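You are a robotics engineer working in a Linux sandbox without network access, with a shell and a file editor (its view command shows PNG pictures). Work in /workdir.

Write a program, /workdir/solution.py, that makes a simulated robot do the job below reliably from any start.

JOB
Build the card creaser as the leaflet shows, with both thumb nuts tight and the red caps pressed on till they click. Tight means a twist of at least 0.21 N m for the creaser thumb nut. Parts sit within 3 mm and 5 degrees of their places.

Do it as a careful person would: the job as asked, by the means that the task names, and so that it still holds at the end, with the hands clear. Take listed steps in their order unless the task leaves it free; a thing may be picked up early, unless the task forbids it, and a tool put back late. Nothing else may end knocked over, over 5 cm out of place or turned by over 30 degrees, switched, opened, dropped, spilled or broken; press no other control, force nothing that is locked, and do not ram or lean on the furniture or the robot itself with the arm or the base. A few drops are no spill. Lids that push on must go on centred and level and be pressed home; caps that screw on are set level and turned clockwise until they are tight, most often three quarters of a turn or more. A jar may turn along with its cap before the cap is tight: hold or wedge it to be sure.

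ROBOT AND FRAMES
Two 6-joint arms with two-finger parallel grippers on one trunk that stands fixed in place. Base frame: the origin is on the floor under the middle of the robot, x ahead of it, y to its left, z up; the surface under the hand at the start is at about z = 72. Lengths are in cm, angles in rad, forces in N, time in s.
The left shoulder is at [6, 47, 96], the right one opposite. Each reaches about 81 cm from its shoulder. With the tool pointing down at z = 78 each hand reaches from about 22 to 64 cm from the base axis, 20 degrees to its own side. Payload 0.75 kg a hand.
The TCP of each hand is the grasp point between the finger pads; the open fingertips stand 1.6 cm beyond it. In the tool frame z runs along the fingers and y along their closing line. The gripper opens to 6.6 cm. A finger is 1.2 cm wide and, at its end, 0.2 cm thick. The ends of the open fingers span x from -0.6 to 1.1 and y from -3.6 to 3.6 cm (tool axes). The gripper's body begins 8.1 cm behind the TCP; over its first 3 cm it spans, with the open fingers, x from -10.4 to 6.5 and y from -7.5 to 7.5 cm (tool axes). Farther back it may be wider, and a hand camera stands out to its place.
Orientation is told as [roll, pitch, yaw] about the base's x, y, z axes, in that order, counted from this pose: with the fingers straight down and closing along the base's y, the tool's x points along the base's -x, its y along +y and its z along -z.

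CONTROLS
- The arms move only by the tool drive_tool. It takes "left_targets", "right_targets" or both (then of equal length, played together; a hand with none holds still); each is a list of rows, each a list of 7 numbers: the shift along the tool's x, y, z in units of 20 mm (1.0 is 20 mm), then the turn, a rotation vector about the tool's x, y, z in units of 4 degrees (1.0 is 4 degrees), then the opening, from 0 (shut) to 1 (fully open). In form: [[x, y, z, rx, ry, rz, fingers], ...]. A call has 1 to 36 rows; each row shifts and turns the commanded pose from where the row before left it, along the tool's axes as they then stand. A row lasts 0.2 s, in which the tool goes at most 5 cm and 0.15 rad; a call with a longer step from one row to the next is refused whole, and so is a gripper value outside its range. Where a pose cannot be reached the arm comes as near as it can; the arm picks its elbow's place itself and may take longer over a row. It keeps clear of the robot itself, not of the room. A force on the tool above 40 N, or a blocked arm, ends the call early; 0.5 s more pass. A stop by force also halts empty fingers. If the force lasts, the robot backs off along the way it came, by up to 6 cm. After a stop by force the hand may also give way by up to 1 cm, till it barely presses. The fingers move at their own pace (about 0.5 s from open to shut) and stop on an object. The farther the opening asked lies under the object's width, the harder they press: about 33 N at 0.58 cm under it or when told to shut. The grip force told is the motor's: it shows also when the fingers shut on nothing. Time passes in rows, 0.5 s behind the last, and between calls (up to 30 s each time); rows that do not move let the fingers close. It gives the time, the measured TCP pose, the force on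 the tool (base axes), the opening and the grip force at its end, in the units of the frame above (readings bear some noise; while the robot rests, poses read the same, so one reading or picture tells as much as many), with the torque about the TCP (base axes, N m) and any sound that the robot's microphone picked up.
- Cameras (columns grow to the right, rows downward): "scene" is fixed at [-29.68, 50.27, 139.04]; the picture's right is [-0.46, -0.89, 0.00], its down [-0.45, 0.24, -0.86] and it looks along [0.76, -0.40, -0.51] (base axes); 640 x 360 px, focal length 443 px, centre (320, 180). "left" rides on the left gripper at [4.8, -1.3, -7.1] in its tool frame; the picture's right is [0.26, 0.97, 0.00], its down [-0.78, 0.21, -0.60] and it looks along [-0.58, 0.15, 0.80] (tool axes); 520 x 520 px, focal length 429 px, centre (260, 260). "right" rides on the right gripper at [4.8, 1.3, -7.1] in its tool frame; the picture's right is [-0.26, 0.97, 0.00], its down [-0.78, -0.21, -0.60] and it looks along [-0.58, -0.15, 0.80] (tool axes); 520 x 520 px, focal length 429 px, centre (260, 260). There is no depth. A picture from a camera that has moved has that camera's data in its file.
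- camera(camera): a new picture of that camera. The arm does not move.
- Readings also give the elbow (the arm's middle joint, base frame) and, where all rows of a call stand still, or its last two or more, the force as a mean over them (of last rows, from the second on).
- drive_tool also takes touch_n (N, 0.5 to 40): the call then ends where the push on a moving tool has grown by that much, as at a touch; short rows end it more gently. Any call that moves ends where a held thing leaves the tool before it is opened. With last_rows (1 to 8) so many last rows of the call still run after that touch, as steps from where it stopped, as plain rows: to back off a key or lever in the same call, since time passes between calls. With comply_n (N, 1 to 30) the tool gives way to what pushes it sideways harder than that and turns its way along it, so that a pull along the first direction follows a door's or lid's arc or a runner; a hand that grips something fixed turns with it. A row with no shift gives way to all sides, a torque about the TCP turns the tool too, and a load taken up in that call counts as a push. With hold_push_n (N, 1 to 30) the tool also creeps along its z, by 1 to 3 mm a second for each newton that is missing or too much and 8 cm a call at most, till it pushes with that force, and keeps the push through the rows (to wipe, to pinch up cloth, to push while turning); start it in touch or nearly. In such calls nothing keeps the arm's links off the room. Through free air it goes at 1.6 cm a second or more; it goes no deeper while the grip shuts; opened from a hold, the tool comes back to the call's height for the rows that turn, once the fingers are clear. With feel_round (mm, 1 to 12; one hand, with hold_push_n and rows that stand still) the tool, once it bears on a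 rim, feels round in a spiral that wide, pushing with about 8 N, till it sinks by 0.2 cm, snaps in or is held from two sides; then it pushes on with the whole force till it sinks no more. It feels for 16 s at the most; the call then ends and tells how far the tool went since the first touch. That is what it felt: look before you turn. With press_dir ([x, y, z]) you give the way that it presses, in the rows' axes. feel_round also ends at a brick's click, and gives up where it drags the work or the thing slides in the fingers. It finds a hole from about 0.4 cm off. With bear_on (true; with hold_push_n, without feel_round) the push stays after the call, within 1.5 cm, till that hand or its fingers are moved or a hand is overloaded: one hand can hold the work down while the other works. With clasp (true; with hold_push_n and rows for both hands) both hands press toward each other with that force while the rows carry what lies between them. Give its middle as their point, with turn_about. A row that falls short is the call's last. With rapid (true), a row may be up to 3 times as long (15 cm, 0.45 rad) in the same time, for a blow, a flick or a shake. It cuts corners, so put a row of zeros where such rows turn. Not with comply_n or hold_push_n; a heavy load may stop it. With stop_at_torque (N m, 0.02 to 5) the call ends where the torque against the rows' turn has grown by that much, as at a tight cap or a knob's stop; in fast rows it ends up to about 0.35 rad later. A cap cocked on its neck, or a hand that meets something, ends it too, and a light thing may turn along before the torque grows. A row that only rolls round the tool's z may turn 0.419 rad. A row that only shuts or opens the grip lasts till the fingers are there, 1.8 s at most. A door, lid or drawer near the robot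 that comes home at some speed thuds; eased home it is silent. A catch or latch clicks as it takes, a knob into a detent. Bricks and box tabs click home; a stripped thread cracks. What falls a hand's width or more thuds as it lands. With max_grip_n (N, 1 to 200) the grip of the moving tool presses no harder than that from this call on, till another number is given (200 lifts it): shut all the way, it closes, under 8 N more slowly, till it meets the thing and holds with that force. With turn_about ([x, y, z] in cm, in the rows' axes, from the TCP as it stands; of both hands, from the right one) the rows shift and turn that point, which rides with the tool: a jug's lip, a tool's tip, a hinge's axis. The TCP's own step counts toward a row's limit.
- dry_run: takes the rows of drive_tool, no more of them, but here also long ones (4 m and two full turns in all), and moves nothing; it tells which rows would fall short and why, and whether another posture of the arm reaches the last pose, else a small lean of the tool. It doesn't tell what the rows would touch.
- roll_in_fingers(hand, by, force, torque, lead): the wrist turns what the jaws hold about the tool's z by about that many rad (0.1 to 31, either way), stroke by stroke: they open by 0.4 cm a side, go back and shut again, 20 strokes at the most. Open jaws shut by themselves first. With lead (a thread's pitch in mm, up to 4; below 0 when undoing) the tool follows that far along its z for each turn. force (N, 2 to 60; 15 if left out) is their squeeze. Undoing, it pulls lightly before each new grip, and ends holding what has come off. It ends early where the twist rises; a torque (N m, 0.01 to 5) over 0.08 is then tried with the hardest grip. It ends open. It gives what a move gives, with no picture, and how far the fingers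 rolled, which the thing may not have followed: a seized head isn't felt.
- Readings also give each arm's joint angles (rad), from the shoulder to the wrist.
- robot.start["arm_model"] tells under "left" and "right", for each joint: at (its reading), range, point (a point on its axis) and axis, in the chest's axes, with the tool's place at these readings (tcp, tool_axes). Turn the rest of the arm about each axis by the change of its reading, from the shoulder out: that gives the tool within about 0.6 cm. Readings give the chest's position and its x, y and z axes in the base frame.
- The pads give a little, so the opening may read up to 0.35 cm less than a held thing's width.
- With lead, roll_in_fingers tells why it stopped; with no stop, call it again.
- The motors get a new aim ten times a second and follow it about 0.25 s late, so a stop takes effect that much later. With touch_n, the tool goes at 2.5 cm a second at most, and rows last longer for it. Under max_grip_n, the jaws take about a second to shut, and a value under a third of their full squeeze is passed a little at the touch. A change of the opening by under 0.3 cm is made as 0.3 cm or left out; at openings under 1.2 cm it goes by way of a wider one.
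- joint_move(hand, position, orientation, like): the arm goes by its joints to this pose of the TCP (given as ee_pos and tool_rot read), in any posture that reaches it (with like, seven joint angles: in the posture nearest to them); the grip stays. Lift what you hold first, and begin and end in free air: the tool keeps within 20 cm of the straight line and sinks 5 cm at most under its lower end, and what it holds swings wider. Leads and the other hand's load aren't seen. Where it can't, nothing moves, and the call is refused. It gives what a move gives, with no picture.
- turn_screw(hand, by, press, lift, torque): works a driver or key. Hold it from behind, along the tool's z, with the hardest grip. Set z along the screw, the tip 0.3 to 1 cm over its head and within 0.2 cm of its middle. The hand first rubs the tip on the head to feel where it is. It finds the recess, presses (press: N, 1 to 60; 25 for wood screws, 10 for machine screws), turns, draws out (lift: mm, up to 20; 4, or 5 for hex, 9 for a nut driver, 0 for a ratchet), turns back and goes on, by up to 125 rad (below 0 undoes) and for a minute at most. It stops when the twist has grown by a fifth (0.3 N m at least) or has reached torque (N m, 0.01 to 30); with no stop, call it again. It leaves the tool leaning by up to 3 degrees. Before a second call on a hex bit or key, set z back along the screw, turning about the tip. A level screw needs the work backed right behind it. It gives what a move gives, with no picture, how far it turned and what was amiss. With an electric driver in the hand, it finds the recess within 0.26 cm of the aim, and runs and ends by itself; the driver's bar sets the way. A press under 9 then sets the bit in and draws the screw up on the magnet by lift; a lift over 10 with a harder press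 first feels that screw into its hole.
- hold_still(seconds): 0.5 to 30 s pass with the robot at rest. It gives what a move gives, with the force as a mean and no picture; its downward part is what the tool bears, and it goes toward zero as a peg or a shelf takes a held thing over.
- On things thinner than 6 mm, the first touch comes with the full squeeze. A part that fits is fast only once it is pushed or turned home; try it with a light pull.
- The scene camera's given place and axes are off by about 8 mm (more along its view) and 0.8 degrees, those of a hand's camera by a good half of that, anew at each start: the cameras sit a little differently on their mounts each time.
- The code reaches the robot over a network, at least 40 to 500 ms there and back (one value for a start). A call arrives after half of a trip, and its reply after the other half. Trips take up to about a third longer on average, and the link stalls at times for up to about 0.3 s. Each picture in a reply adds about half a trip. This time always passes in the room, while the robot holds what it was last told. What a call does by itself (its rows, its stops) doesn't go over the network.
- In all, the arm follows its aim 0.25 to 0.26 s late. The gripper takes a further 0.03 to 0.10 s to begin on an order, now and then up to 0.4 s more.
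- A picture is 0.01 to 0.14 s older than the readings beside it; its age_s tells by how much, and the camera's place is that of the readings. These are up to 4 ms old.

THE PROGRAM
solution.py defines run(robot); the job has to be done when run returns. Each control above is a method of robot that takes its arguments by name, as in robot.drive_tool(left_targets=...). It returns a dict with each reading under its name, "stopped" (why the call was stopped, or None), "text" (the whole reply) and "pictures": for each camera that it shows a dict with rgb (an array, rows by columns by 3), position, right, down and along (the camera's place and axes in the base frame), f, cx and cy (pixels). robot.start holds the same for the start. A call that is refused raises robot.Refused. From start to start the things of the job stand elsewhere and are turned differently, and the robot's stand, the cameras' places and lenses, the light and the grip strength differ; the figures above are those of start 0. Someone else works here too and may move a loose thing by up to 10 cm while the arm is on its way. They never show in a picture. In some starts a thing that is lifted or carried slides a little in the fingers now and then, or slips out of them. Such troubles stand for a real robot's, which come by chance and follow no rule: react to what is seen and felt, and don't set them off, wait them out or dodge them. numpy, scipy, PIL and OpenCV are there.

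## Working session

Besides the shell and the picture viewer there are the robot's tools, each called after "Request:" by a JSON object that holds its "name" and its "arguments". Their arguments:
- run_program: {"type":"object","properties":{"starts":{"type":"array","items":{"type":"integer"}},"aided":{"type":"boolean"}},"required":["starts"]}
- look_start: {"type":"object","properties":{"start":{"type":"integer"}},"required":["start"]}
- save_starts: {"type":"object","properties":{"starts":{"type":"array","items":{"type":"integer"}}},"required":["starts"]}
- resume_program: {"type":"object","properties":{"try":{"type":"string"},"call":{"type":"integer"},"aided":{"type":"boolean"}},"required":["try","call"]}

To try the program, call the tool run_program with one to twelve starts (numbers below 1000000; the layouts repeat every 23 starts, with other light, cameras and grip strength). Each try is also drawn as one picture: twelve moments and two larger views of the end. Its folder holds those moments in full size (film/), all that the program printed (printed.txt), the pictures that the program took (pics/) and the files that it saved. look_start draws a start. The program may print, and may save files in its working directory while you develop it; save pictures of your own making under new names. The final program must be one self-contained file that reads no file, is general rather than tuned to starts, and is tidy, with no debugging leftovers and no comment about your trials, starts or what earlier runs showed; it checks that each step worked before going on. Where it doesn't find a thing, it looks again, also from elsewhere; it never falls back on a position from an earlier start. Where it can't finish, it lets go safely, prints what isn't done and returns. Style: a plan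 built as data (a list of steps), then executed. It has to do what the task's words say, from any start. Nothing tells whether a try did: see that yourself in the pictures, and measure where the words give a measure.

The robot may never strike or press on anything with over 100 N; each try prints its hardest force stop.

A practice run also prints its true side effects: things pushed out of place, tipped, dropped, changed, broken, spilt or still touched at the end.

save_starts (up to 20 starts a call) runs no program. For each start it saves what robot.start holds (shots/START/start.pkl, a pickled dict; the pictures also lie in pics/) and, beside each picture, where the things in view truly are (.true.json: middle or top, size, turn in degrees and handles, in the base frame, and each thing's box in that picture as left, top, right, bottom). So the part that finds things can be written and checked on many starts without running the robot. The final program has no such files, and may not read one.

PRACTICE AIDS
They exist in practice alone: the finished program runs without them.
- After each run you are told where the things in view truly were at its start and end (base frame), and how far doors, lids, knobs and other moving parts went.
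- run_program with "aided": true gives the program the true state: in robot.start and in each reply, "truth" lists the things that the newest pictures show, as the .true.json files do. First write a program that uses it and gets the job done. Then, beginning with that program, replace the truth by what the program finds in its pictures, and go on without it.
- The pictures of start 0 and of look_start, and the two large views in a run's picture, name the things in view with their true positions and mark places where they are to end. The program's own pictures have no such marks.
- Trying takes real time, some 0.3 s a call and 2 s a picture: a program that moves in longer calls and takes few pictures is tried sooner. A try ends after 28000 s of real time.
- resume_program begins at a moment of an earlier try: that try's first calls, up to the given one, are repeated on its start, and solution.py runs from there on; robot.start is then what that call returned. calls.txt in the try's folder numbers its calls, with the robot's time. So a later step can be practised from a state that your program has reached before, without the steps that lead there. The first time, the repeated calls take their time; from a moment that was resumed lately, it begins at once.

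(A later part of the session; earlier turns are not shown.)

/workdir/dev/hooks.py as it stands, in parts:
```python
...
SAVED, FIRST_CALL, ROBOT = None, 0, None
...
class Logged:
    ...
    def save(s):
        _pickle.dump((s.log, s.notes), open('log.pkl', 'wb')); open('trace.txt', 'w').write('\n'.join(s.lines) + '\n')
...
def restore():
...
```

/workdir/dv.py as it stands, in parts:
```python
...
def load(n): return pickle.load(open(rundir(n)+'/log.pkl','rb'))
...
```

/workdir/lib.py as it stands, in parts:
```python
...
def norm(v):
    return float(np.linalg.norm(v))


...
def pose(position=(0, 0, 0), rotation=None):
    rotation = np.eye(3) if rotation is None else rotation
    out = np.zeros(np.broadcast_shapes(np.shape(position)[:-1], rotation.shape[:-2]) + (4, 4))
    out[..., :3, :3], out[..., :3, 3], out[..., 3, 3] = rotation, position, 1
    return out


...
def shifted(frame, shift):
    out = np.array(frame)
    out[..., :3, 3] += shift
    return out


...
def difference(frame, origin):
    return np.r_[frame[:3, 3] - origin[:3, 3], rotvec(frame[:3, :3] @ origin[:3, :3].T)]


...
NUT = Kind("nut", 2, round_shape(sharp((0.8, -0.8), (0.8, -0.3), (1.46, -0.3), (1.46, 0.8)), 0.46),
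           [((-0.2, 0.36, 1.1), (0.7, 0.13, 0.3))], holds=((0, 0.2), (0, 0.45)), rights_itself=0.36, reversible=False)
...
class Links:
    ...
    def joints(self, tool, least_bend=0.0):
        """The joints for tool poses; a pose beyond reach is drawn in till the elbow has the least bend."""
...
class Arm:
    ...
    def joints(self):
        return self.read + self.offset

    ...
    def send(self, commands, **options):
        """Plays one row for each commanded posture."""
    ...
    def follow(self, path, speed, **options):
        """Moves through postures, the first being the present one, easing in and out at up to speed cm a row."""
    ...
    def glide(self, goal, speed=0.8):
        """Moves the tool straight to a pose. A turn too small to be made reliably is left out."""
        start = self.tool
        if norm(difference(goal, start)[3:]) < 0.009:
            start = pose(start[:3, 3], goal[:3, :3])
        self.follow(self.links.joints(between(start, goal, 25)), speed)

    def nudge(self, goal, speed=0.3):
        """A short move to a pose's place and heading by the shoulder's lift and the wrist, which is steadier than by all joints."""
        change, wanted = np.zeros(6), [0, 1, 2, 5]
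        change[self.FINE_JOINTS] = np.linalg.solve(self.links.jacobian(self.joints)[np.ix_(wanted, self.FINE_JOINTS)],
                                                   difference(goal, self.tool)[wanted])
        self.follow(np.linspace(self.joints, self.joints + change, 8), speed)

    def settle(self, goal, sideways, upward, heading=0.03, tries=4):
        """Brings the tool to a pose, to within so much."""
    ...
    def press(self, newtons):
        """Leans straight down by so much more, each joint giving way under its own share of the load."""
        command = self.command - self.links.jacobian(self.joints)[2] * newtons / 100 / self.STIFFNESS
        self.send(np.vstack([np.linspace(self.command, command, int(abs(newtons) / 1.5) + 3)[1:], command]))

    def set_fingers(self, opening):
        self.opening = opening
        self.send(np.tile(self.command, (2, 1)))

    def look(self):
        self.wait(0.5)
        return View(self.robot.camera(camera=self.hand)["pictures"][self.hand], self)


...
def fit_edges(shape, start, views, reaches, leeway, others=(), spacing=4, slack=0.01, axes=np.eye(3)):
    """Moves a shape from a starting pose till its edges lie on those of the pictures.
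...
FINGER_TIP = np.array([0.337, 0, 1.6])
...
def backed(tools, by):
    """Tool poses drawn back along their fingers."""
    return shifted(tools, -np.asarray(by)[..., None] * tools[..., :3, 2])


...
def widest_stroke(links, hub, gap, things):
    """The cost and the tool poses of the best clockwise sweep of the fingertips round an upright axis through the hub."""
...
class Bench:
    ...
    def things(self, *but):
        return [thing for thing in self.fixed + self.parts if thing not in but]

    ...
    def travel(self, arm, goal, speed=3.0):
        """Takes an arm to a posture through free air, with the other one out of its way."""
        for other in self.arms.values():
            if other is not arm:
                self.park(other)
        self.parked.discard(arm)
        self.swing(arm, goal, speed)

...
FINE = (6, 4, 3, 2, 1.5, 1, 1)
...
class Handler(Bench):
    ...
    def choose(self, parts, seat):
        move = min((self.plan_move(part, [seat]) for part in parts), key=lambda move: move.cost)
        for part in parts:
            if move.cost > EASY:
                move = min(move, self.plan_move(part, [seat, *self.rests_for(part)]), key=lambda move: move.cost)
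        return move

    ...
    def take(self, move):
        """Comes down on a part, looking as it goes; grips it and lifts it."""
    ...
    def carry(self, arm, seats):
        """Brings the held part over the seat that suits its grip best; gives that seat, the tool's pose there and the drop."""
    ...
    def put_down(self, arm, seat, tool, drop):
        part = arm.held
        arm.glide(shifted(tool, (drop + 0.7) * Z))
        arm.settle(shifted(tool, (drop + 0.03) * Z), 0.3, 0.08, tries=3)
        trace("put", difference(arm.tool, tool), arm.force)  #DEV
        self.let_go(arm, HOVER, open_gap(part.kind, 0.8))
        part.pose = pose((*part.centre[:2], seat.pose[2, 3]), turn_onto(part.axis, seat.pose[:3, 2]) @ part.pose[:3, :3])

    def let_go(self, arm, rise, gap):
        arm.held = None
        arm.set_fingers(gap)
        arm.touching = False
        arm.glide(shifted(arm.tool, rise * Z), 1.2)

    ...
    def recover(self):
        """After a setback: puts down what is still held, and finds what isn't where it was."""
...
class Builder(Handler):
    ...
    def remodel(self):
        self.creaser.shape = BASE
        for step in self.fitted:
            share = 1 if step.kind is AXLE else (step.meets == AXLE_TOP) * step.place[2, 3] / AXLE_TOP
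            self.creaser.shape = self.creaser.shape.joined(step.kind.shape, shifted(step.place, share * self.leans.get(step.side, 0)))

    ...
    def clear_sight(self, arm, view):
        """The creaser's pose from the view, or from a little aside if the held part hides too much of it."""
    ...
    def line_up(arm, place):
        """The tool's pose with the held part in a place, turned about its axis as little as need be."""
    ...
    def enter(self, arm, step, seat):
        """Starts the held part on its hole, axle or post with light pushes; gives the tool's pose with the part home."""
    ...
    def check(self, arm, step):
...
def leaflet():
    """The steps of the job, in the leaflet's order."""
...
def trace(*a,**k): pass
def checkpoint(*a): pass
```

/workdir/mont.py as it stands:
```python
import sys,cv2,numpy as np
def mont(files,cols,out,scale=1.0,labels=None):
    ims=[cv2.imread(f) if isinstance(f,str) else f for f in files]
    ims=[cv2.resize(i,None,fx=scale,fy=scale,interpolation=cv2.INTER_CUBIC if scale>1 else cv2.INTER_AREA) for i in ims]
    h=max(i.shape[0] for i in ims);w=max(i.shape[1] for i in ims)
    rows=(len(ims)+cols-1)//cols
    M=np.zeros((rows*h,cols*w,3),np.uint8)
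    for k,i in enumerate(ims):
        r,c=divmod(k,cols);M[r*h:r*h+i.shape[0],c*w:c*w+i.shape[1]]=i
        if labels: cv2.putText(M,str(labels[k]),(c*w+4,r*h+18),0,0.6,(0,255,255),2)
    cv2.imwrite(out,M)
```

```bash
cd /workdir && cat src/n_handle.py src/p_build.py
```

```text
# ---------------------------------------------------------------- taking parts and putting them down

FINE = (6, 4, 3, 2, 1.5, 1, 1)
EASY, DETOUR, FAIR = 4.5, 2.0, 0.58


@dataclass
class Move:
    """Which arm takes which part in what way, and the seats that it may then bring it to."""
    cost: float
    arm: Arm = None
    part: Part = None
    pick: Pick = None
    seats: list = None


class Handler(Bench):
    def __init__(self, robot):
        super().__init__(robot)
        self.tried = []

    def plan_move(self, part, seats):
        """The first move of the easiest way to get a part to the first seat, with rests at the others as needed."""
        kind, others = part.kind, self.things(part)
        usual = backed(grips(kind)[0], -0.6)
        puts = {arm: np.array([seat_options(arm.links, kind, seat, usual, others)[0] for seat in seats]) for arm in self.arms.values()}
        takes = {arm: np.full(costs.shape, np.inf) for arm, costs in puts.items()}
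        for arm, k in itertools.product(puts, range(1, len(seats))):
            for pick in pick_options(arm.links, kind, seats[k].pose, others, thorough=False):
                takes[arm][k, pick.grip] = pick.cost
        work = np.r_[0, np.full(len(seats) - 1, np.inf)]
        for _ in range(4):
            onward = {arm: (costs + work[:, None]).min(0) for arm, costs in puts.items()}
            work[1:] = DETOUR + np.min([takes[arm] + onward[arm] for arm in puts], (0, 2))[1:]
        seats = [replace(seat, work_left=left) for seat, left in zip(seats, work) if np.isfinite(left)]
        moves = [Move(pick.cost + onward[arm][pick.grip] + self.misgiving(pick.tool), arm, part, pick, seats)
                 for arm in puts for pick in pick_options(arm.links, kind, part.pose, others)]
        return min(moves, key=lambda move: move.cost, default=Move(np.inf))

    def misgiving(self, tool):
        """What speaks against a grip because ones like it have led to setbacks."""
        return 0.7 * sum(norm(difference(tool, tried) * (1, 1, 1, 5, 5, 5)) < 2.5 for tried in self.tried) ** 2

    def rests_for(self, part):
        return resting_places(part.kind, self.board, self.arms.values(), self.things(part))

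    def choose(self, parts, seat):
        move = min((self.plan_move(part, [seat]) for part in parts), key=lambda move: move.cost)
        for part in parts:
            if move.cost > EASY:
                move = min(move, self.plan_move(part, [seat, *self.rests_for(part)]), key=lambda move: move.cost)
        return move

    def examine(self, part, views, slack):
        """Brings a part's pose up to date from close views; a part that isn't there gets the score 0."""
        found = fit_part(part.kind, [part.pose], views, self.things(part), slack)
        trace("examine", part.kind.name, found.score, difference(found.pose, part.pose), shape=part.shape, pose=found.pose, start=part.pose)  #DEV
        if found.score < LIKELY:
            part.score = 0
            raise Setback(f"the {part.kind.name} isn't where it was")
        part.pose, part.score = found.pose, found.score

    def make_sure(self, arm, part, swing):
        """Looks at a part from close by. In doubt it looks from a second side, and tries all ways in which it may lie."""
        views = [self.look_at(arm, part.centre, swing, 0, 21)]
        self.examine(part, views, 0.01)
        if part.score < FAIR or part.kind in (CAP, NUT):
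            views.append(self.look_at(arm, part.centre, swing - np.copysign(70, swing), 10, 21))
            starts = [part.pose] + [start for _, rotations in rests(part.kind) for rotation in rotations[::3]
                                    for start in ways_to_lie(part.kind, pose(part.centre, rotation), self.ground)]
            found = fit_part(part.kind, starts, views, self.things(part))
            trace("rethink", found.score, difference(found.pose, part.pose), shape=part.shape, pose=found.pose)  #DEV
            if angle(found.axis, part.axis) > 0.15 or norm(found.centre - part.centre) > 0.3:
                part.pose = found.pose
        return views

    def take(self, move):
        """Comes down on a part, looking as it goes; grips it and lifts it."""
        arm, part, pick = move.arm, move.part, move.pick
        part.pose, arm.opening = pick.frame, pick.gap
        self.tried.append(pick.tool)
        reach, (x, y) = part.centre - arm.links.shoulder, pick.tool[:2, 1]
        hold = apply(inverse(pick.frame) @ pick.tool, FINGER_TIP)

        def aim():
            moved = apply(part.pose, hold) - apply(pick.frame, hold)
            if norm(moved) > 1 or angle(part.axis, pick.frame[:3, 2]) > 0.2 or part.kind.shape.blocks and angle(part.pose[:3, 0], pick.frame[:3, 0]) > 0.1:
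                raise Setback(f"the {part.kind.name} lies otherwise than it seemed to")
            return shifted(pick.tool, moved)

        views = self.make_sure(arm, part, -np.degrees(np.arctan2(reach[0] * x + reach[1] * y, reach[0] * y - reach[1] * x)))
        self.travel(arm, arm.links.joints(backed(aim(), HOVER)), 2.0)
        self.examine(part, [*views, arm.look()], [3] * len(views) + [0.01])
        arm.glide(backed(aim(), 0.7))
        arm.settle(aim(), 0.12, 0.1)
        trace("at pick", difference(arm.tool, aim()), arm.force)  #DEV
        arm.held, arm.in_hand = part, inverse(arm.tool) @ part.pose
        arm.set_fingers(0)
        trace("gripped", arm.gap, arm.reply[arm.hand + "_finger_force"], difference(arm.tool, aim()))  #DEV
        if abs(arm.gap - part.kind.width + 0.1) > 0.4:
            self.let_go(arm, HOVER, pick.gap)
            raise Setback(f"the {part.kind.name} wasn't gripped squarely")
        height = part.centre[2]
        for _ in range(2):
            if part.centre[2] < height + 3.3:
                arm.glide(shifted(arm.tool, (height + 4.2 - part.centre[2]) * Z), 0.6)
                self.measure_held(arm, arm.look())

    def measure_held(self, arm, view):
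        """Finds how the part sits in the fingers, where it may have slid down or swung round."""
        shape, expected = arm.held.shape, view.tool @ arm.in_hand
        fits = []
        for slide, swing in itertools.product(np.arange(0, 0.7 + shape.half[2] * 0.6, 0.5), (0, 0.3, -0.3)):
            swung = view.tool @ pose(FINGER_TIP, about(1, swing)) @ pose(-FINGER_TIP) @ arm.in_hand
            fit = fit_edges(shape, shifted(swung, -slide * Z), [view], (14, 10, 8) + FINE, (0.3, 0.1, 0.3, 0.04, 0.15, 0.04),
                            self.things(arm.held), axes=view.tool[:3, :3])
            fits.append((fit.support * fit.count / (fit.count + 20) - 0.03 * bool(slide or swing), fit))
        fit = max(fits, key=lambda fit: fit[0])[1]
        trace("held", arm.gap, fit.support, fit.count, difference(inverse(view.tool) @ fit.pose, arm.in_hand), shape=arm.held.shape, pose=fit.pose, start=expected)  #DEV
        arm.in_hand, arm.held.pose = inverse(view.tool) @ fit.pose, fit.pose
        if abs(arm.gap - arm.held.kind.width + 0.1) > 0.4 or fit.support < 0.3:
            raise Setback(f"the {arm.held.kind.name} isn't held as it should be")

    def carry(self, arm, seats):
        """Brings the held part over the seat that suits its grip best; gives that seat, the tool's pose there and the drop."""
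        for _ in range(3):
            in_hand, options = arm.in_hand, []
            for seat in seats:
                cost, tools, drop = seat_options(arm.links, arm.held.kind, seat, inverse(in_hand)[None], self.things(arm.held))
                options.append((cost[0] + seat.work_left, seat, tools[0], drop[0]))
            cost, seat, tool, drop = min(options, key=lambda option: option[0])
            trace("seat", cost, seat.entry, seat.tip, drop, np.degrees(angle(tool[:3, 2], -Z)))  #DEV
            if not np.isfinite(cost):
                break
            self.travel(arm, arm.links.joints(shifted(tool, (seat.entry + OVER_SEAT) * Z)), 2.5)
            view = arm.look()
            self.measure_held(arm, view)
            if norm(difference(arm.in_hand, in_hand) * (1, 1, 1, 4, 4, 4)) < 0.5:
                return seat, tool @ in_hand @ inverse(arm.in_hand), drop, view
        raise Setback(f"the {arm.held.kind.name} can't be put anywhere as it is held")

    def put_down(self, arm, seat, tool, drop):
        part = arm.held
        arm.glide(shifted(tool, (drop + 0.7) * Z))
        arm.settle(shifted(tool, (drop + 0.03) * Z), 0.3, 0.08, tries=3)
        trace("put", difference(arm.tool, tool), arm.force)  #DEV
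        self.let_go(arm, HOVER, open_gap(part.kind, 0.8))
        part.pose = pose((*part.centre[:2], seat.pose[2, 3]), turn_onto(part.axis, seat.pose[:3, 2]) @ part.pose[:3, :3])

    def let_go(self, arm, rise, gap):
        arm.held = None
        arm.set_fingers(gap)
        arm.touching = False
        arm.glide(shifted(arm.tool, rise * Z), 1.2)

    def search(self, kind, around, missing):
        """Looks for missing parts of a kind: first round a point, then all over the board from two sides."""
        low, high = self.board.pose[:2, 3] + WORK_AREA
        everywhere = apply(self.board.pose, np.array(list(itertools.product((-7, 12), (-34, -12, 12, 34), [-1.6]))))
        rounds = [([(*around[:2], BOARD_Z)], (-45, 0, 45), np.maximum(low, around[:2] - 14), np.minimum(high, around[:2] + 14))]
        rounds += [(everywhere, (0,), low, high), (everywhere, (-50, 50), low, high)]
        for targets, swings, low, high in rounds:
            views = []
            for target, swing in itertools.product(targets, swings):
                arm = self.nearest_arm(target)
                arm.opening = OPEN_GAP
                views.append(self.look_at(arm, target, swing, -15, 34))
            found = find_parts(kind, views, low, high, self.ground, self.things(), missing)
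            trace("search", kind.name, [(round(p.score, 2), p.centre) for p in found])  #DEV
            self.parts += found
            if found:
                return

    def recover(self):
        """After a setback: puts down what is still held, and finds what isn't where it was."""
        for arm in self.arms.values():
            arm.touching = False
            if arm.held is not None:
                self.put_down(arm, *self.carry(arm, self.rests_for(arm.held))[:3])
        for part in [part for part in self.parts if part.score == 0]:
            self.parts.remove(part)
            self.search(part.kind, part.centre, 1)


# ---------------------------------------------------------------- fitting parts

AXLE_MIDDLE, LAYER, ATTEMPTS = 3.9, 1.4, 8
AXLE_TOP = AXLE_MIDDLE + AXLE.height / 2
SEARCH = [0 * X] * 2 + [radius * turn(2.4 * k * Z) @ X for k, radius in enumerate(np.linspace(0.07, 0.22, 14))]


@dataclass(eq=False)
class Step:
    """A part, its place in the base's frame, and the height at which its foot meets its hole, axle or post."""
    name: str
    kind: Kind
    place: np.ndarray
    meets: float

    @property
    def side(self):
        return int(np.sign(self.place[1, 3]))

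    def seat(self, base):
        entry = self.meets + self.kind.height / 2 - self.place[2, 3]
        return Seat(base @ self.place, entry, fall=entry - self.kind.height if self.kind in (WHEEL, RING, SLEEVE) else 0)


class Builder(Handler):
    """Puts the creaser together. leans tells for each side how far the loose axle's tip stands off its place."""

    def __init__(self, robot):
        super().__init__(robot)
        self.fitted, self.leans = [], {1: 0 * X, -1: 0 * X}

    def remodel(self):
        self.creaser.shape = BASE
        for step in self.fitted:
            share = 1 if step.kind is AXLE else (step.meets == AXLE_TOP) * step.place[2, 3] / AXLE_TOP
            self.creaser.shape = self.creaser.shape.joined(step.kind.shape, shifted(step.place, share * self.leans.get(step.side, 0)))

    def sight_creaser(self, view):
        """The creaser's pose as an arm makes it out from where it is."""
        fit = fit_edges(self.creaser.shape, self.creaser.pose, [view], (10, 8) + FINE, (0.2, 0.2, 0.06, 0.003, 0.003, 0.01),
                        self.things(self.creaser, self.board))
        trace("creaser", fit.support, fit.count, difference(fit.pose, self.creaser.pose), shape=self.creaser.shape, pose=fit.pose)  #DEV
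        return fit

    def sight_tip(self, side, view, base):
        start = base @ pose((0, side * AXLE_Y, AXLE_TOP - 1) + self.leans[side])
        fit = fit_edges(PEG.shape, start, [view], (12, 8) + FINE, (0.3, 0.3, 0.01, 0.02, 0.02, 0.02), [Thing(BASE, base)], spacing=3)
        if fit.count > 20 and fit.support > 0.5:
            self.leans[side] = apply(inverse(base), fit.pose[:3, 3]) * (1, 1, 0) - side * AXLE_Y * Y
        trace("tip", side, fit.support, fit.count, self.leans[side][:2], shape=PEG.shape, pose=fit.pose)  #DEV

    def sight_tips(self, view):
        """Measures both axles' lean against the base and its posts; gives the base's pose."""
        base = fit_edges(BASE, self.creaser.pose, [view], (10, 8) + FINE, (0.2, 0.2, 0.06, 0.003, 0.003, 0.01),
                         self.things(self.creaser, self.board) + [Part(step.kind, self.creaser.pose @ step.place) for step in self.fitted]).pose
        for step in self.fitted:
            if step.kind is AXLE:
                self.sight_tip(step.side, view, base)
        self.remodel()
        return base

    def straighten_axles(self):
        """Pinches each leaning axle by its tip and stands it upright, so that the bridge's holes will find it."""
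        middle, errors = apply(self.creaser.pose, (AXLE_TOP - 2) * Z), {1: 0 * X, -1: 0 * X}
        for _ in range(6):
            base = self.sight_tips(self.look_at(self.nearest_arm(middle), middle, 0, -10, 24))
            side = max(self.leans, key=lambda side: norm(self.leans[side]))
            if norm(self.leans[side]) < 0.12:
                return
            place = base @ pose((0, side * AXLE_Y, AXLE_TOP - 1) + self.leans[side])
            picks = [(pick, arm) for arm in self.arms.values() for pick in pick_options(arm.links, PEG, place, self.things(), False)]
            if not picks:
                return
            pick, arm = min(picks, key=lambda option: option[0].cost)
            arm.opening = pick.gap
            self.travel(arm, arm.links.joints(backed(pick.tool, HOVER)), 2.0)
            arm.glide(pick.tool)
            arm.settle(pick.tool, 0.1, 0.2)
            arm.set_fingers(0)
            errors[side] = errors[side] + (0.7 * self.leans[side] if errors[side].any() else 1e-6)
            arm.settle(shifted(pick.tool, -base[:3, :3] @ (self.leans[side] + errors[side])), 0.04, 0.3)
            arm.set_fingers(pick.gap)
            arm.glide(backed(arm.tool, HOVER))
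            self.leans[side] = 0 * X

    def clear_sight(self, arm, view):
        """The creaser's pose from the view, or from a little aside if the held part hides too much of it."""
        fit, here = self.sight_creaser(view), arm.tool
        asides = np.array([shifted(here, way * 4.5 * here[:3, 1] + 2 * Z) for way in (1, -1)])
        cost = posture_cost(arm.links, asides) + room_cost(clearance(asides, arm.balls, self.things(arm.held)) - 1)
        if fit.count < 150 and np.isfinite(cost.min()):
            arm.glide(asides[cost.argmin()])
            fit = self.sight_creaser(arm.look())
            arm.glide(here)
        return fit.pose

    @staticmethod
    def line_up(arm, place):
        """The tool's pose with the held part in a place, turned about its axis as little as need be."""
        held = arm.tool @ arm.in_hand
        if arm.held.shape.turned:
            place = pose(place[:3, 3], turn_onto(held[:3, 2], place[:3, 2]) @ held[:3, :3])
        elif place[:3, 0] @ held[:3, 0] < 0:
            place = spun(place, np.pi)
        return place @ inverse(arm.in_hand)

    def enter(self, arm, step, seat):
        """Starts the held part on its hole, axle or post with light pushes; gives the tool's pose with the part home."""
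        lean = self.creaser.pose[:3, :3] @ self.leans[step.side] if step.meets == AXLE_TOP else 0
        for k, offset in enumerate(SEARCH):
            if k % 4 == 3:
                self.measure_held(arm, arm.look())
            if k % 4 == 3 or k == 0:
                home = self.line_up(arm, seat.pose)
            aim = shifted(home, lean + offset + seat.entry * Z)
            if k == 0:
                arm.glide(shifted(aim, 0.8 * Z))
            arm.settle(shifted(aim, 0.3 * Z), 0.07, 0.17, 0.03 if step.kind.shape.turned else 0.007, 5)
            above = difference(arm.tool, aim)  #DEV
            arm.touching = True
            arm.nudge(shifted(aim, -0.7 * Z), 0.2)
            trace("push", k, above[[0, 1, 2, 5]], difference(arm.tool, shifted(home, seat.entry * Z)), arm.force)  #DEV
            entered = arm.tool[2, 3] < aim[2, 3] - (0.48 if step.kind is BRIDGE else 0.35)
            if not entered:
                arm.nudge(shifted(aim, 0.5 * Z))
            arm.touching = False
            if entered:
                return home
        raise Setback(f"the {step.kind.name} didn't go on")

    def lower(self, arm, goal):
        """Slides the held part down in stages, and stops where it sticks."""
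        stage, stuck = 0.6 if arm.held.kind in (BRIDGE, GUIDE) else 2.2, 0
        while (height := arm.tool[2, 3] - goal[2, 3]) > 0.3:
            aim = shifted(goal, max(height - stage, 0) * Z)
            arm.glide(aim, 0.5)
            stuck = max(stuck + arm.tool[2, 3] - aim[2, 3] - 0.15, 0)
            trace("lowered", difference(arm.tool, goal), arm.force, stuck)  #DEV
            if stuck > 1:
                raise Setback(f"the {arm.held.kind.name} stuck on its way down")
        arm.settle(shifted(goal, (arm.tool - goal)[2, 3] * Z), 0.07, 0.3, tries=2)

    def check(self, arm, step):
        view = arm.look()
        base = self.sight_creaser(view).pose
        fit = fit_edges(step.kind.shape, base @ step.place, [view], (8,) + FINE, (0.1, 0.1, 0.3, 0.03, 0.03, 0.03), [Thing(self.creaser.shape, base)])
        trace("check", fit.support, fit.count, difference(fit.pose, base @ step.place), shape=step.kind.shape, pose=fit.pose)  #DEV
        self.fitted.append(step)
        self.remodel()
        if step.kind in (AXLE, WHEEL, RING):
            self.sight_tip(step.side, view, base)
            self.remodel()

    def attempt(self, step):
        """Moves a part for the step, to a rest on the way or to its place; tells whether the step is done."""
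        parts = [part for part in self.parts if part.kind is step.kind]
        if not parts:
            self.search(step.kind, self.creaser.pose[:3, 3], 1)
            return False
        if step.kind is BRIDGE:
            self.straighten_axles()
        move = self.choose(parts, step.seat(self.creaser.pose))
        trace("==", step.name, move.cost, move.arm and move.arm.hand, move.pick and np.degrees(angle(move.pick.tool[:3, 2], -Z)), len(move.seats or ()))  #DEV
        if not np.isfinite(move.cost):
            raise Setback(f"no {step.kind.name} can be taken so that it can go in")
        arm, part = move.arm, move.part
        self.take(move)
        seat, tool, drop, view = self.carry(arm, move.seats)
        if not seat.entry:
            self.put_down(arm, seat, tool, drop)
            return False
        seat = step.seat(self.clear_sight(arm, view))
        try:
            home = self.enter(arm, step, seat)
            self.lower(arm, shifted(home, drop * Z))
        except Setback:
            arm.touching = True
            arm.glide(shifted(arm.tool, (tool[2, 3] + seat.entry + OVER_SEAT - arm.tool[2, 3]) * Z), 0.5)
            raise
        self.let_go(arm, home[2, 3] + max(seat.entry + 2.5, 6) - arm.tool[2, 3], open_gap(part.kind, 0.8))
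        self.parts.remove(part)
        self.check(arm, step)
        return True

    def carry_out(self, step):
        trouble, self.tried = None, []
        for _ in range(ATTEMPTS):
            try:
                self.recover()
                if self.attempt(step):
                    return
            except Setback as setback:
                trouble = setback
                trace("setback", setback)  #DEV
        raise Setback(trouble or f"no {step.kind.name} was found")


def leaflet():
    """The steps of the job, in the leaflet's order."""
    sides, across = (("left", 1), ("right", -1)), turn(np.pi / 2 * Z)
    steps = [Step(f"{name} axle", AXLE, pose((0, side * AXLE_Y, AXLE_MIDDLE)), 0) for name, side in sides]
    for layer in range(5):
        steps += [Step(f"{kind.name} of layer {layer + 1}", kind, pose((0, side * (-1) ** layer * AXLE_Y, (layer + 0.5) * LAYER)), AXLE_TOP)
                  for kind, side in ((RING, -1), (WHEEL, 1))]
    steps += [Step(f"{name} sleeve", SLEEVE, pose((0, side * POST_Y, SLEEVE.height / 2)), POST_TOP) for name, side in sides]
    steps += [Step("bridge", BRIDGE, pose((0, 0, 7.6), across), POST_TOP)]
    steps += [Step(f"{name} nut", NUT, pose((0, side * POST_Y, 8.9)), POST_TOP) for name, side in sides]
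    steps += [Step(f"{name} cap", CAP, pose((0, side * AXLE_Y, 8.95)), AXLE_TOP) for name, side in sides]
    return steps + [Step("feed guide", GUIDE, pose((*SLOT, 2.65)), 0)]
```

```bash
cd /workdir && cat dev/hooks.py dev/x5.py dev/x10.py build.py tr.sh; cat tv.py
```

```text
import pickle as _pickle, time as _time, sys as _sys, io as _io, base64 as _b64, traceback as _tb
np.set_printoptions(precision=2, suppress=True, linewidth=250)
SAVED, FIRST_CALL, ROBOT = None, 0, None
def _strip(r):
    r = dict(r)
    if 'pictures' in r:
        r['pictures'] = {h: {k: v for k, v in p.items() if k != 'rgb'} for h, p in r['pictures'].items()}
    return r
class Logged:
    def __init__(s, robot):
        global ROBOT
        ROBOT = s
        s._r = robot; s.start = robot.start; s.Refused = robot.Refused; s.log = [('start', {}, _strip(robot.start))]; s.notes = []; s.lines = []; s.clock = 0
    def __getattr__(s, name):
        if name.startswith('_'): raise AttributeError(name)
        def call(**k):
            try: r = getattr(s._r, name)(**k)
            except s.Refused as e:
                s.log.append((name, k, {'refused': str(e)})); raise
            s.log.append((name, k, _strip(r))); s.clock = r.get('clock', s.clock)
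            if r.get('stopped') or any('sound' in key or 'reach' in key for key in r):
                trace('!', name, r.get('stopped'), [str(r[key])[:70] for key in r if 'sound' in key or 'reach' in key])
            return r
        return call
    def remark(s, *a): s.notes.append((len(s.log) - 1, *a))
    def save(s):
        _pickle.dump((s.log, s.notes), open('log.pkl', 'wb')); open('trace.txt', 'w').write('\n'.join(s.lines) + '\n')
def trace(*a, **k):
    ROBOT.lines.append(f'{FIRST_CALL + len(ROBOT.log) - 1} {ROBOT.clock:.0f}s ' + ' '.join(f'{x:.2f}' if isinstance(x, float) else str(x) for x in a))
    if k: ROBOT.remark(a[0], _dumps(k))
def _dumps(thing):
    names = {id(v): n for n, v in globals().items() if isinstance(v, (Kind, Shape)) or (callable(v) and getattr(v, '__module__', None) == Arm.__module__)}
    names[id(ROBOT)] = 'ROBOT'
    class P(_pickle.Pickler):
        def persistent_id(s, o):
            if isinstance(o, View): return 'None'
            return names.get(id(o))
    f = _io.BytesIO(); P(f).dump(thing); return f.getvalue()
def checkpoint(bench, name):
    open(f'ck_{name}_{FIRST_CALL + len(ROBOT.log) - 1}.pkl', 'wb').write(_dumps(bench))
def restore():
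    class U(_pickle.Unpickler):
        def persistent_load(s, n): return globals().get(n)
    bench = U(_io.BytesIO(_b64.b64decode(SAVED))).load()
    bench.sightings = []
    if not hasattr(bench, 'fitted'):
        bench.tried, bench.fitted, bench.leans = [], leaflet()[:bench.done], {1: 0 * X, -1: 0 * X}
        bench.fixed.append(Thing(PLATFORM, pose())); bench.remodel()
    return bench
def run(robot):
    robot = Logged(robot)
    try:
        if SAVED: b = restore()
        else:
            b = Builder(robot); b.take_stock(b.survey()); b.done = 0
        for k, step in list(enumerate(leaflet()))[b.done:STOP]:
            checkpoint(b, k)
            b.carry_out(step); b.done = k + 1
        checkpoint(b, b.done)
    except Setback as e:
        print('setback at', b.done, e); trace('setback', e)
    except Exception:
        _tb.print_exc(limit=-3)
    finally:
        robot.save()
STOP = 99
def truth_of(name, near):
    tr = [l[2] for l in ROBOT.log if l[2].get('truth')][-1]['truth']
    tr = tr.get('things', []) if isinstance(tr, dict) else tr
    return [(t['centre'], t['yaw'], t['tilt']) for t in tr if name in t['name'] and norm(np.array(t['centre']) - near) < 4]
def state(tag, arm, home):
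    r = arm.reply
    trace(tag, difference(arm.tool, home), arm.force, np.array(r[arm.hand + '_torque']), arm.gap)
def run(robot):
    robot = Logged(robot)
    try:
        b = restore(); arm = b.arms['right']; nut = arm.held
        b.let_go(arm, 2.5, 4.0); b.parts.remove(nut)
        hub = b.seat.pose[:3, 3] - 0.35 * Z
        cost, tools = widest_stroke(arm.links, hub, 4.0, b.things())
        trace('stroke', cost, len(tools))
        b.travel(arm, arm.links.joints(backed(tools[0], 3)))
        arm.glide(tools[0])
        for k in range(10):
            arm.settle(tools[0], 0.08, 0.15)
            arm.set_fingers(0); state('shut', arm, tools[0])
            checkpoint(b, f's{k}')
            arm.touching = True
            path = arm.links.joints(shifted(tools, -np.linspace(0, 0.2, len(tools))[:, None] * Z))
            arm.follow(path, 3.8, stop_at_torque=0.3)
            stopped = arm.reply['stopped']
            at = np.abs(path[:, 5] - arm.joints[5]).argmin()
            state(f'turned {at}', arm, tools[at])
            if stopped:
                for j in range(8):
                    c = arm.command + (path[-1] - path[0]) / abs(path[-1, 5] - path[0, 5]) * 0.015
                    arm.send(np.array([c, c, c])); trace('twist', (arm.command - arm.read)[5] * 1000, arm.read[5] * 1000, np.array(arm.reply['right_torque']))
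                arm.send(np.array([arm.read] * 3))
            arm.set_fingers(4.0); arm.touching = False
            arm.look(); trace(truth_of('nut', hub))
            if stopped: break
            arm.follow(np.vstack([arm.joints, arm.links.joints(tools[:at][::-1])]), 3.8)
        arm.glide(backed(arm.tool, 4)); b.fitted.append(leaflet()[16]); b.remodel()
        checkpoint(b, 'end')
    except Exception:
        _tb.print_exc(limit=-3)
    finally:
        robot.save()
"""python3 build.py            -> lib.py
python3 build.py final       -> clean solution.py
python3 build.py dev a b [ck=RUN:NAME] [set:X=1] -> solution.py with hooks + dev/a.py ... and an embedded checkpoint"""
import sys,glob,base64,re
src=''.join(open(f).read() for f in sorted(glob.glob('/workdir/src/*.py')))
open('/workdir/lib.py','w').write(src+'\n\ndef trace(*a,**k): pass\ndef checkpoint(*a): pass\n')
args=sys.argv[1:]
if args==['final']:
    open('/workdir/solution.py','w').write(''.join(l for l in src.splitlines(True) if not l.rstrip().endswith('#DEV')))
elif args:
    extra='\n\n'+open('/workdir/dev/hooks.py').read()
    for a in args:
        if a.startswith('ck='):
            run,name=a[3:].split(':');f=glob.glob(f'/workdir/runs/{run}*/ck_{name}_*.pkl')[0]
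            extra+=f'\nSAVED = {base64.b64encode(open(f,"rb").read())!r}\nFIRST_CALL = {int(f.split("_")[-1][:-4])}\n';print(f)
        elif a.startswith('set:'): extra+='\n'+a[4:]+'\n'
        elif a!='dev': extra+='\n\n'+open(f'/workdir/dev/{a}.py').read()
    open('/workdir/solution.py','w').write(src+extra)
#!/bin/bash
# compact trace
sed -E 's/np.float64//g; s/\[ +/[/g; s/ +\]/]/g; s/ +/ /g; s/-0\. /0 /g; s/-0\.\]/0]/g; s/0\. /0 /g; s/0\.\]/0]/g; s/([ \[-])0\.([0-9])/\1.\2/g' "$@"
"""offline viewing of traced fits: python3 tv.py RUN call[:zoom] ..."""
from lib import *
import lib,io,sys
from dv import *
def loads(b):
    class U(pickle.Unpickler):
        def persistent_load(s,n): return getattr(lib,n,None)
    return U(io.BytesIO(b)).load()
def bench_of(run,name='*'):
    return loads(open(sorted(glob.glob(rundir(run)+f'/ck_{name}_*.pkl'))[0],'rb').read())
def first_call(run):
    return int(open(rundir(run)+'/calls.txt').read().split('\n')[-2].split()[0])-len(load(run)[0])+1
def view_at(run,i,b):
    L,_=load(run)
    while L[i][0]!='camera': i-=1
    h=L[i][1]['camera'];j=i
    while h+'_finger_gap' not in L[j][2]: j-=1
    b.arms[h].gap=L[j][2][h+'_finger_gap']
    v=View(with_rgb(run,i,L[i][2])['pictures'][h],b.arms[h]);v.truth=L[i][2].get('truth');return v
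def notes(run): return [(i,t,loads(k)) for i,t,k in [n for n in load(run)[1] if len(n)==3 and isinstance(n[2],bytes)]]
if __name__=='__main__':
    run=sys.argv[1];b=bench_of(run);N=notes(run);ims=[];off=first_call(run);lab=[]
    for a in sys.argv[2:]:
        i=int(a.split(':')[0])-off;v=view_at(run,i,b);im=canvas(v);z=float(a.split(':')[1]) if ':' in a else 1
        items=[(k['shape'],k['pose']) for j,t,k in N if j==i and 'shape' in k]
        im=overlay(v,items,z)
        if z>1:
            c=(v.project(items[0][1][:3,3]) if items else v.centre)*z;c=np.clip(c,260,520*z-260).astype(int);im=im[c[1]-260:c[1]+260,c[0]-260:c[0]+260]
        ims.append(im);lab.append(a)
    mont(ims,min(3,len(ims)),'v/a.png',1,lab)
```

```bash
cd /workdir && ls runs/034_start9 | head -30; ./tr.sh runs/034_start9/trace.txt | cut -c1-200 | tail -22; cat runs/034_start9/printed.txt | tail -5; tail -12 runs/034_start9/calls.txt | cut -c1-150; ls runs/034_start9/film
```

```text
calls.txt
ck_end_922.pkl
ck_s0_828.pkl
ck_s1_837.pkl
ck_s2_845.pkl
ck_s3_855.pkl
ck_s4_864.pkl
ck_s5_873.pkl
ck_s6_884.pkl
ck_s7_896.pkl
ck_s8_908.pkl
film
film.png
log.pkl
pics
printed.txt
solution.py
trace.txt
869 2148s [([40.5, -15.5, 84.1], 161.0, 0)]
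873 2166s shut [.01 -.06 .04 0 0 0] [3. 2.3 1.3] [-.09 .09 -.02] 2.90
875 2181s turned 59 [.07 -.13 -.05 0 .01 .01] [2.8 1.7 -3.] [-.1 -.14 .06] 2.90
878 2184s [([40.5, -15.5, 84.0], -132.0, 0)]
884 2205s shut [.03 -.08 .06 0 -.01 .01] [2.3 2.2 .1] [.02 -.02 -.03] 2.86
886 2220s turned 59 [.06 -.06 -.05 0 0 .01] [4.9 3.7 -3.7] [-.18 .13 .04] 2.86
889 2223s [([40.5, -15.5, 83.9], -65.0, 0)]
896 2246s shut [-.03 -.05 -.01 0 0 .01] [-1.1 -.6 4.1] [.18 .17 0] 2.83
898 2264s turned 59 [.09 .33 -.21 0 -.01 .05] [7.3 5.6 -7.5] [.07 .12 .38] 2.86
901 2268s [([40.4, -15.5, 83.9], 166.0, 0)]
908 2292s shut [.03 -.1 .04 .01 0 .01] [.5 1.1 -.2] [-.27 .06 -.01] 2.90
909 2300s ! drive_tool stopped in row 27 (right hand): the held thing left the tool; the commanded pose is now the measured one []
909 2300s turned 28 [.12 -1.18 .14 -.03 .02 -.01] [-2.1 -1.9 .7] [.11 -.05 -.01] .00
910 2301s twist 12.00 -137.01 [-.1 .08 0]
911 2302s twist 13.00 -123.01 [.09 -.06 -.02]
912 2304s twist 16.00 -111.01 [-.14 .08 0]
913 2305s twist 13.00 -93.01 [.08 -.05 .05]
914 2307s twist 16.00 -81.01 [-.09 .08 .03]
915 2308s twist 10.00 -60.01 [.08 -.07 .03]
916 2310s twist 13.00 -48.01 [-.09 .06 .01]
917 2311s twist 10.00 -30.01 [-.11 .05 0]
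921 2315s [([41.9, -14.9, 83.9], 170.0, 0)]
911 2302.3 s drive_tool
912 2303.8 s drive_tool
913 2305.2 s drive_tool
914 2306.7 s drive_tool
915 2308.2 s drive_tool
916 2309.6 s drive_tool
917 2311.0 s drive_tool
918 2312.5 s drive_tool
919 2313.9 s drive_tool
920 2315.2 s hold_still
921 2315.5 s camera
922 2318.9 s drive_tool
00_1915s.png
01_1915s.png
02_2016s.png
03_2016s.png
04_2016s.png
05_2127s.png
06_2127s.png
07_2239s.png
08_2239s.png
09_2239s.png
10_2319s.png
11_2319s.png
```

```bash
cd /workdir && python3 -c "
from dv import *
L,_=load('034_start9')
for n,k,r in L[-9:]:
    if 'text' in r and n=='drive_tool': print(r['text'][:420].replace('\n',' | ')); print()
tr=[l[2] for l in L if l[2].get('truth')][-1]['truth']
tr = tr.get('things', []) if isinstance(tr, dict) else tr
for t in tr: print({k:v for k,v in t.items() if k!='box'})
" | cut -c1-450
```

```text
clock: 2306.7 | left_ee_pos: [27.12, 43.13, 103.67] | left_tool_rot: [-0.124, 0.021, -0.133] | left_contact_force: [-0.5, 1.1, 0.2] | left_mean force: [-0.04, -0.09, -0.1] | left_torque: [0.0, -0.02, -0.01] | left_finger_gap: 5.92 | left_finger_force: 0.0 | left_joint angles: [0.068, -0.463, 0.0, 2.1, 0.122, 1.532, -0.072] | left_elbow: [-2.0, 47.5, 125.49] | right_ee_pos: [40.7, -16.28, 85.34] | right_tool_rot: [-0.035, 0.033, 0.839] | rig

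clock: 2308.2 | left_ee_pos: [27.12, 43.13, 103.67] | left_tool_rot: [-0.124, 0.021, -0.133] | left_contact_force: [-0.4, 0.3, -1.0] | left_mean force: [-0.24, 0.35, -0.34] | left_torque: [-0.01, 0.01, 0.03] | left_finger_gap: 5.92 | left_finger_force: 0.1 | left_joint angles: [0.068, -0.463, 0.0, 2.1, 0.122, 1.532, -0.072] | left_elbow: [-2.0, 47.5, 125.49] | right_ee_pos: [40.68, -16.28, 85.35] | right_tool_rot: [-0.035, 0.033, 0.818] | r

clock: 2309.6 | left_ee_pos: [27.12, 43.13, 103.67] | left_tool_rot: [-0.124, 0.021, -0.133] | left_contact_force: [-0.8, -0.6, 0.5] | left_mean force: [-0.26, -0.15, 0.0] | left_torque: [0.04, 0.0, -0.01] | left_finger_gap: 5.92 | left_finger_force: 0.0 | left_joint angles: [0.068, -0.463, 0.0, 2.1, 0.122, 1.532, -0.072] | left_elbow: [-2.0, 47.5, 125.49] | right_ee_pos: [40.68, -16.27, 85.34] | right_tool_rot: [-0.036, 0.033, 0.806] | rig

clock: 2311.0 | left_ee_pos: [27.12, 43.12, 103.67] | left_tool_rot: [-0.124, 0.021, -0.133] | left_contact_force: [-0.3, -0.8, 0.5] | left_mean force: [0.18, 0.21, 0.22] | left_torque: [-0.03, 0.0, 0.01] | left_finger_gap: 5.92 | left_finger_force: 0.1 | left_joint angles: [0.068, -0.463, 0.0, 2.1, 0.122, 1.532, -0.072] | left_elbow: [-2.0, 47.5, 125.49] | right_ee_pos: [40.68, -16.27, 85.34] | right_tool_rot: [-0.037, 0.031, 0.789] | righ

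clock: 2312.5 | left_ee_pos: [27.12, 43.13, 103.67] | left_tool_rot: [-0.124, 0.021, -0.133] | left_contact_force: [-0.1, 0.2, -0.1] | left_mean force: [0.12, -0.19, 0.05] | left_torque: [0.02, 0.0, 0.0] | left_finger_gap: 5.92 | left_finger_force: 0.1 | left_joint angles: [0.068, -0.463, 0.0, 2.1, 0.122, 1.532, -0.072] | left_elbow: [-2.0, 47.5, 125.49] | right_ee_pos: [40.67, -16.28, 85.35] | right_tool_rot: [-0.037, 0.032, 0.792] | right

clock: 2313.9 | left_ee_pos: [27.12, 43.13, 103.67] | left_tool_rot: [-0.124, 0.021, -0.133] | left_contact_force: [-0.1, 0.6, 0.2] | left_mean force: [-0.14, 0.08, -0.2] | left_torque: [0.0, 0.0, 0.01] | left_finger_gap: 5.92 | left_finger_force: 0.0 | left_joint angles: [0.068, -0.463, 0.0, 2.1, 0.122, 1.532, -0.072] | left_elbow: [-2.0, 47.5, 125.49] | right_ee_pos: [40.8, -16.29, 85.34] | right_tool_rot: [-0.037, 0.026, 0.791] | right_c

clock: 2318.9 | left_ee_pos: [27.12, 43.13, 103.67] | left_tool_rot: [-0.124, 0.021, -0.133] | left_contact_force: [0.6, 0.0, 0.4] | left_torque: [0.01, 0.0, 0.01] | left_finger_gap: 5.92 | left_finger_force: 0.1 | left_joint angles: [0.068, -0.463, 0.0, 2.1, 0.122, 1.532, -0.072] | left_elbow: [-2.0, 47.5, 125.49] | right_ee_pos: [40.6, -16.24, 88.85] | right_tool_rot: [-0.038, 0.042, 0.796] | right_contact_force: [0.7, -0.3, -2.7] | right

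{'name': 'creasing wheel', 'centre': [41.1, -5.3, 78.5], 'size': [5.2, 5.2, 1.4], 'yaw': 161.0, 'tilt': 0, 'foot_top_z': [77.8, 79.2]}
{'name': 'creasing wheel', 'centre': [41.1, -5.3, 75.7], 'size': [5.2, 5.2, 1.4], 'yaw': 123.0, 'tilt': 0, 'foot_top_z': [75.0, 76.4]}
{'name': 'creasing wheel', 'centre': [41.4, -9.7, 79.9], 'size': [5.2, 5.2, 1.4], 'yaw': -132.0, 'tilt': 0, 'foot_top_z': [79.2, 80.6]}
{'name': 'creasing wheel', 'centre': [41.4, -9.7, 77.1], 'size': [5.2, 5.2, 1.4], 'yaw': 104.0, 'tilt': 0, 'foot_top_z': [76.4, 77.8]}
{'name': 'spacer ring', 'centre': [41.4, -9.7, 81.3], 'size': [2.8, 2.8, 1.4], 'yaw': -55.0, 'tilt': 0, 'foot_top_z': [80.6, 82.0]}
{'name': 'creasing wheel', 'centre': [41.0, -5.3, 81.3], 'size': [5.2, 5.2, 1.4], 'yaw': 118.0, 'tilt': 0, 'foot_top_z': [80.6, 82.0]}
{'name': 'post sleeve', 'centre': [40.6, 0.0, 78.6], 'size': [2.4, 2.4, 7.1], 'yaw': 101.0, 'tilt': 0, 'foot_top_z': [75.0, 82.1]}
{'name': 'post sleeve', 'centre': [41.8, -14.9, 78.6], 'size': [2.4, 2.4, 7.1], 'yaw': 162.0, 'tilt': 180, 'foot_top_z': [75.0, 82.1]}
{'name': 'bridge plate', 'centre': [41.2, -7.4, 82.6], 'size': [18.4, 3.4, 1.0], 'yaw': -86.0, 'tilt': 0, 'foot_top_z': [82.1, 83.1]}
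{'name': 'feed guide', 'centre': [51.3, -38.7, 77.8], 'size': [0.5, 3.2, 8.0], 'yaw': -90.0, 'tilt': 0, 'foot_top_z': [73.8, 81.8]}
{'name': 'creaser thumb nut', 'centre': [41.9, -14.9, 83.9], 'size': [3.0, 3.0, 1.6], 'yaw': 170.0, 'tilt': 0, 'foot_top_z': [83.1, 84.7]}
{'name': 'creaser thumb nut', 'centre': [32.6, -44.1, 74.0], 'size': [3.0, 3.0, 1.6], 'yaw': -40.0, 'tilt': 0, 'foot_top_z': [73.2, 74.8]}
{'name': 'axle cap', 'centre': [45.5, -27.8, 74.1], 'size': [2.0, 2.0, 1.8], 'yaw': -51.0, 'tilt': 0, 'foot_top_z': [73.2, 75.0]}
{'name': 'axle cap', 'centre': [62.2, -36.8, 73.0], 'size': [2.0, 2.0, 1.8], 'yaw': 89.0, 'tilt': 98, 'foot_top_z': [71.5, 74.4]}
{'name': 'creaser base', 'centre': [39.6, -7.6, 79.0], 'size': [19.0, 11.2, 11.6], 'yaw': -85.0, 'tilt': 0, 'foot_top_z': [73.2, 84.8]}
{'name': 'plywood fitting board', 'centre': [42.7, -7.6, 72.6], 'size': [76.0, 30.0, 1.2], 'yaw': -90.0, 'tilt': 0, 'foot_top_z': [72.0, 73.2]}
```

```bash
cd /workdir && cat > dev/x11.py <<'EOF'
def truth_of(name, near):
    tr = [l[2] for l in ROBOT.log if l[2].get('truth')][-1]['truth']
    tr = tr.get('things', []) if isinstance(tr, dict) else tr
    return [(t['centre'], t['yaw'], t['tilt'], t['foot_top_z']) for t in tr if name in t['name'] and norm(np.array(t['centre']) - near) < 4]
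def state(tag, arm, home):
    r = arm.reply
    trace(tag, difference(arm.tool, home), arm.force, np.array(r[arm.hand + '_torque']), arm.gap, r[arm.hand + '_finger_force'])
def nut(b):
    arm = b.arms['right']; nut = arm.held
    b.let_go(arm, 2.5, 4.0); b.parts.remove(nut)
    hub = b.seat.pose[:3, 3] - 0.45 * Z
    cost, tools = widest_stroke(arm.links, hub, 4.0, b.things())
    b.travel(arm, arm.links.joints(backed(tools[0], 3)))
    arm.glide(tools[0])
    place = shifted(b.seat.pose, 0.75 * Z)
    for k in range(10):
        arm.settle(tools[0], 0.08, 0.15)
        fit = fit_edges(NUT.shape, place, [arm.look()], (10, 8) + FINE, (0.2, 0.2, 0.3, 0.01, 0.01, 0.01), spacing=3); place = fit.pose
        trace('nut', fit.support, fit.count, difference(fit.pose, b.seat.pose)[:3], truth_of('nut', hub), shape=NUT.shape, pose=fit.pose)
        arm.set_fingers(0); state('shut', arm, tools[0])
        arm.touching = True
        path = arm.links.joints(shifted(tools, -np.linspace(0, 0.15, len(tools))[:, None] * Z))
        arm.follow(path, 3.8, stop_at_torque=0.12)
        stopped = arm.reply['stopped']
        at = np.abs(path[:, 5] - arm.joints[5]).argmin()
        state(f'turned {at}', arm, tools[at])
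        if stopped:
            arm.look(); trace(truth_of('nut', hub))
            checkpoint(b, 'stop')
            step = (path[-1] - path[0]) / abs(path[-1, 5] - path[0, 5]) * 0.05
            for j in range(10):
                c = arm.command + step
                arm.send(np.array([c, c, c])); r = np.array(arm.reply['right_torque']); arm.look()
                trace('twist', (arm.command - arm.read)[5] * 1000, arm.read[5] * 1000, r, np.array(arm.reply['right_torque']), (arm.tool - tools[at])[:3, 3], truth_of('nut', hub))
            arm.send(np.array([arm.read] * 3))
        arm.set_fingers(4.0); arm.touching = False
        if stopped: break
        arm.follow(np.vstack([arm.joints, arm.links.joints(tools[:at][::-1])]), 3.8)
    arm.glide(backed(arm.tool, 4)); b.fitted.append(leaflet()[16]); b.remodel()
def bring(b, step):
    for _ in range(5):
        try:
            b.recover()
            move = b.choose([p for p in b.parts if p.kind is step.kind], step.seat(b.creaser.pose))
            trace('==', step.name, move.cost, move.arm.hand)
            arm, part = move.arm, move.part
            b.take(move)
            seat, tool, drop, view = b.carry(arm, move.seats)
            if seat.entry: return arm, part, step.seat(b.clear_sight(arm, view))
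            b.put_down(arm, seat, tool, drop)
        except Setback as e: trace('setback', e)
def cap(b, k):
    step = leaflet()[k]
    arm, part, seat = bring(b, step)
    checkpoint(b, f'cap{k}')
    home = b.line_up(arm, seat.pose); aim = shifted(home, seat.entry * Z)
    arm.glide(shifted(aim, 0.8 * Z)); arm.settle(shifted(aim, 0.3 * Z), 0.07, 0.17, 0.03, 5); state('over', arm, home)
    arm.touching = True
    for j in range(3):
        arm.nudge(shifted(aim, -0.35 * (j + 1) * Z), 0.2); state('nudged', arm, home)
    arm.look(); trace(truth_of('cap', seat.pose[:3, 3]))
    total = 0
    for j in range(8 if k == 17 else 0):
        arm.press(3); total += 3; state(f'press {total}', arm, home)
        if any('sound' in key for key in arm.reply): trace(arm.reply['text'][-300:]); break
    arm.look(); trace(truth_of('cap', seat.pose[:3, 3]))
    if total: arm.press(-total)
    b.let_go(arm, 3, 2.8); b.parts.remove(part)
    arm.look(); trace('free', truth_of('cap', seat.pose[:3, 3]))
    if k == 18:
        arm.set_fingers(0.0)
        top = pose(seat.pose[:3, 3] + 1.6 * Z, arm.tool[:3, :3]) @ pose(-FINGER_TIP)
        arm.settle(top, 0.08, 0.15); state('above', arm, top); arm.touching = True
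        arm.nudge(shifted(top, -0.7 * Z)); state('on', arm, top)
        for j in range(11):
            arm.press(3); total += 3; state(f'press {total}', arm, top)
            if any('sound' in key for key in arm.reply): trace(arm.reply['text'][-300:]); break
        arm.press(-total); arm.touching = False; arm.glide(shifted(top, 4 * Z)); arm.opening = 6.6
        arm.look(); trace('free', truth_of('cap', seat.pose[:3, 3]))
    b.check(arm, step)
def guide(b):
    step = leaflet()[19]
    arm, part, seat = bring(b, step)
    checkpoint(b, 'guide')
    home = b.enter(arm, step, seat)
    arm.touching = True
    for j in range(4):
        arm.nudge(shifted(home, (0.3 - 0.3 * j) * Z), 0.2); state('nudged', arm, home)
    arm.look(); trace(truth_of('guide', seat.pose[:3, 3]))
    b.let_go(arm, 6, 1.6); b.parts.remove(part); b.check(arm, step)
    trace(truth_of('guide', seat.pose[:3, 3]))
def run(robot):
    robot = Logged(robot)
    try:
        b = restore()
        for job in (nut, lambda b: cap(b, 17), lambda b: cap(b, 18), guide):
            try: job(b)
            except Exception: trace(_tb.format_exc(limit=-3))
        checkpoint(b, 'end')
    finally:
        robot.save()
EOF
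python3 -c "
from lib import *
print([(k,s.name) for k,s in enumerate(leaflet())][13:])"; python3 build.py dev x11 ck=033_start9:on
```

```text
[(13, 'right sleeve'), (14, 'bridge'), (15, 'left nut'), (16, 'right nut'), (17, 'left cap'), (18, 'right cap'), (19, 'feed guide')]
/workdir/runs/033_start9/ck_on_822.pkl
```

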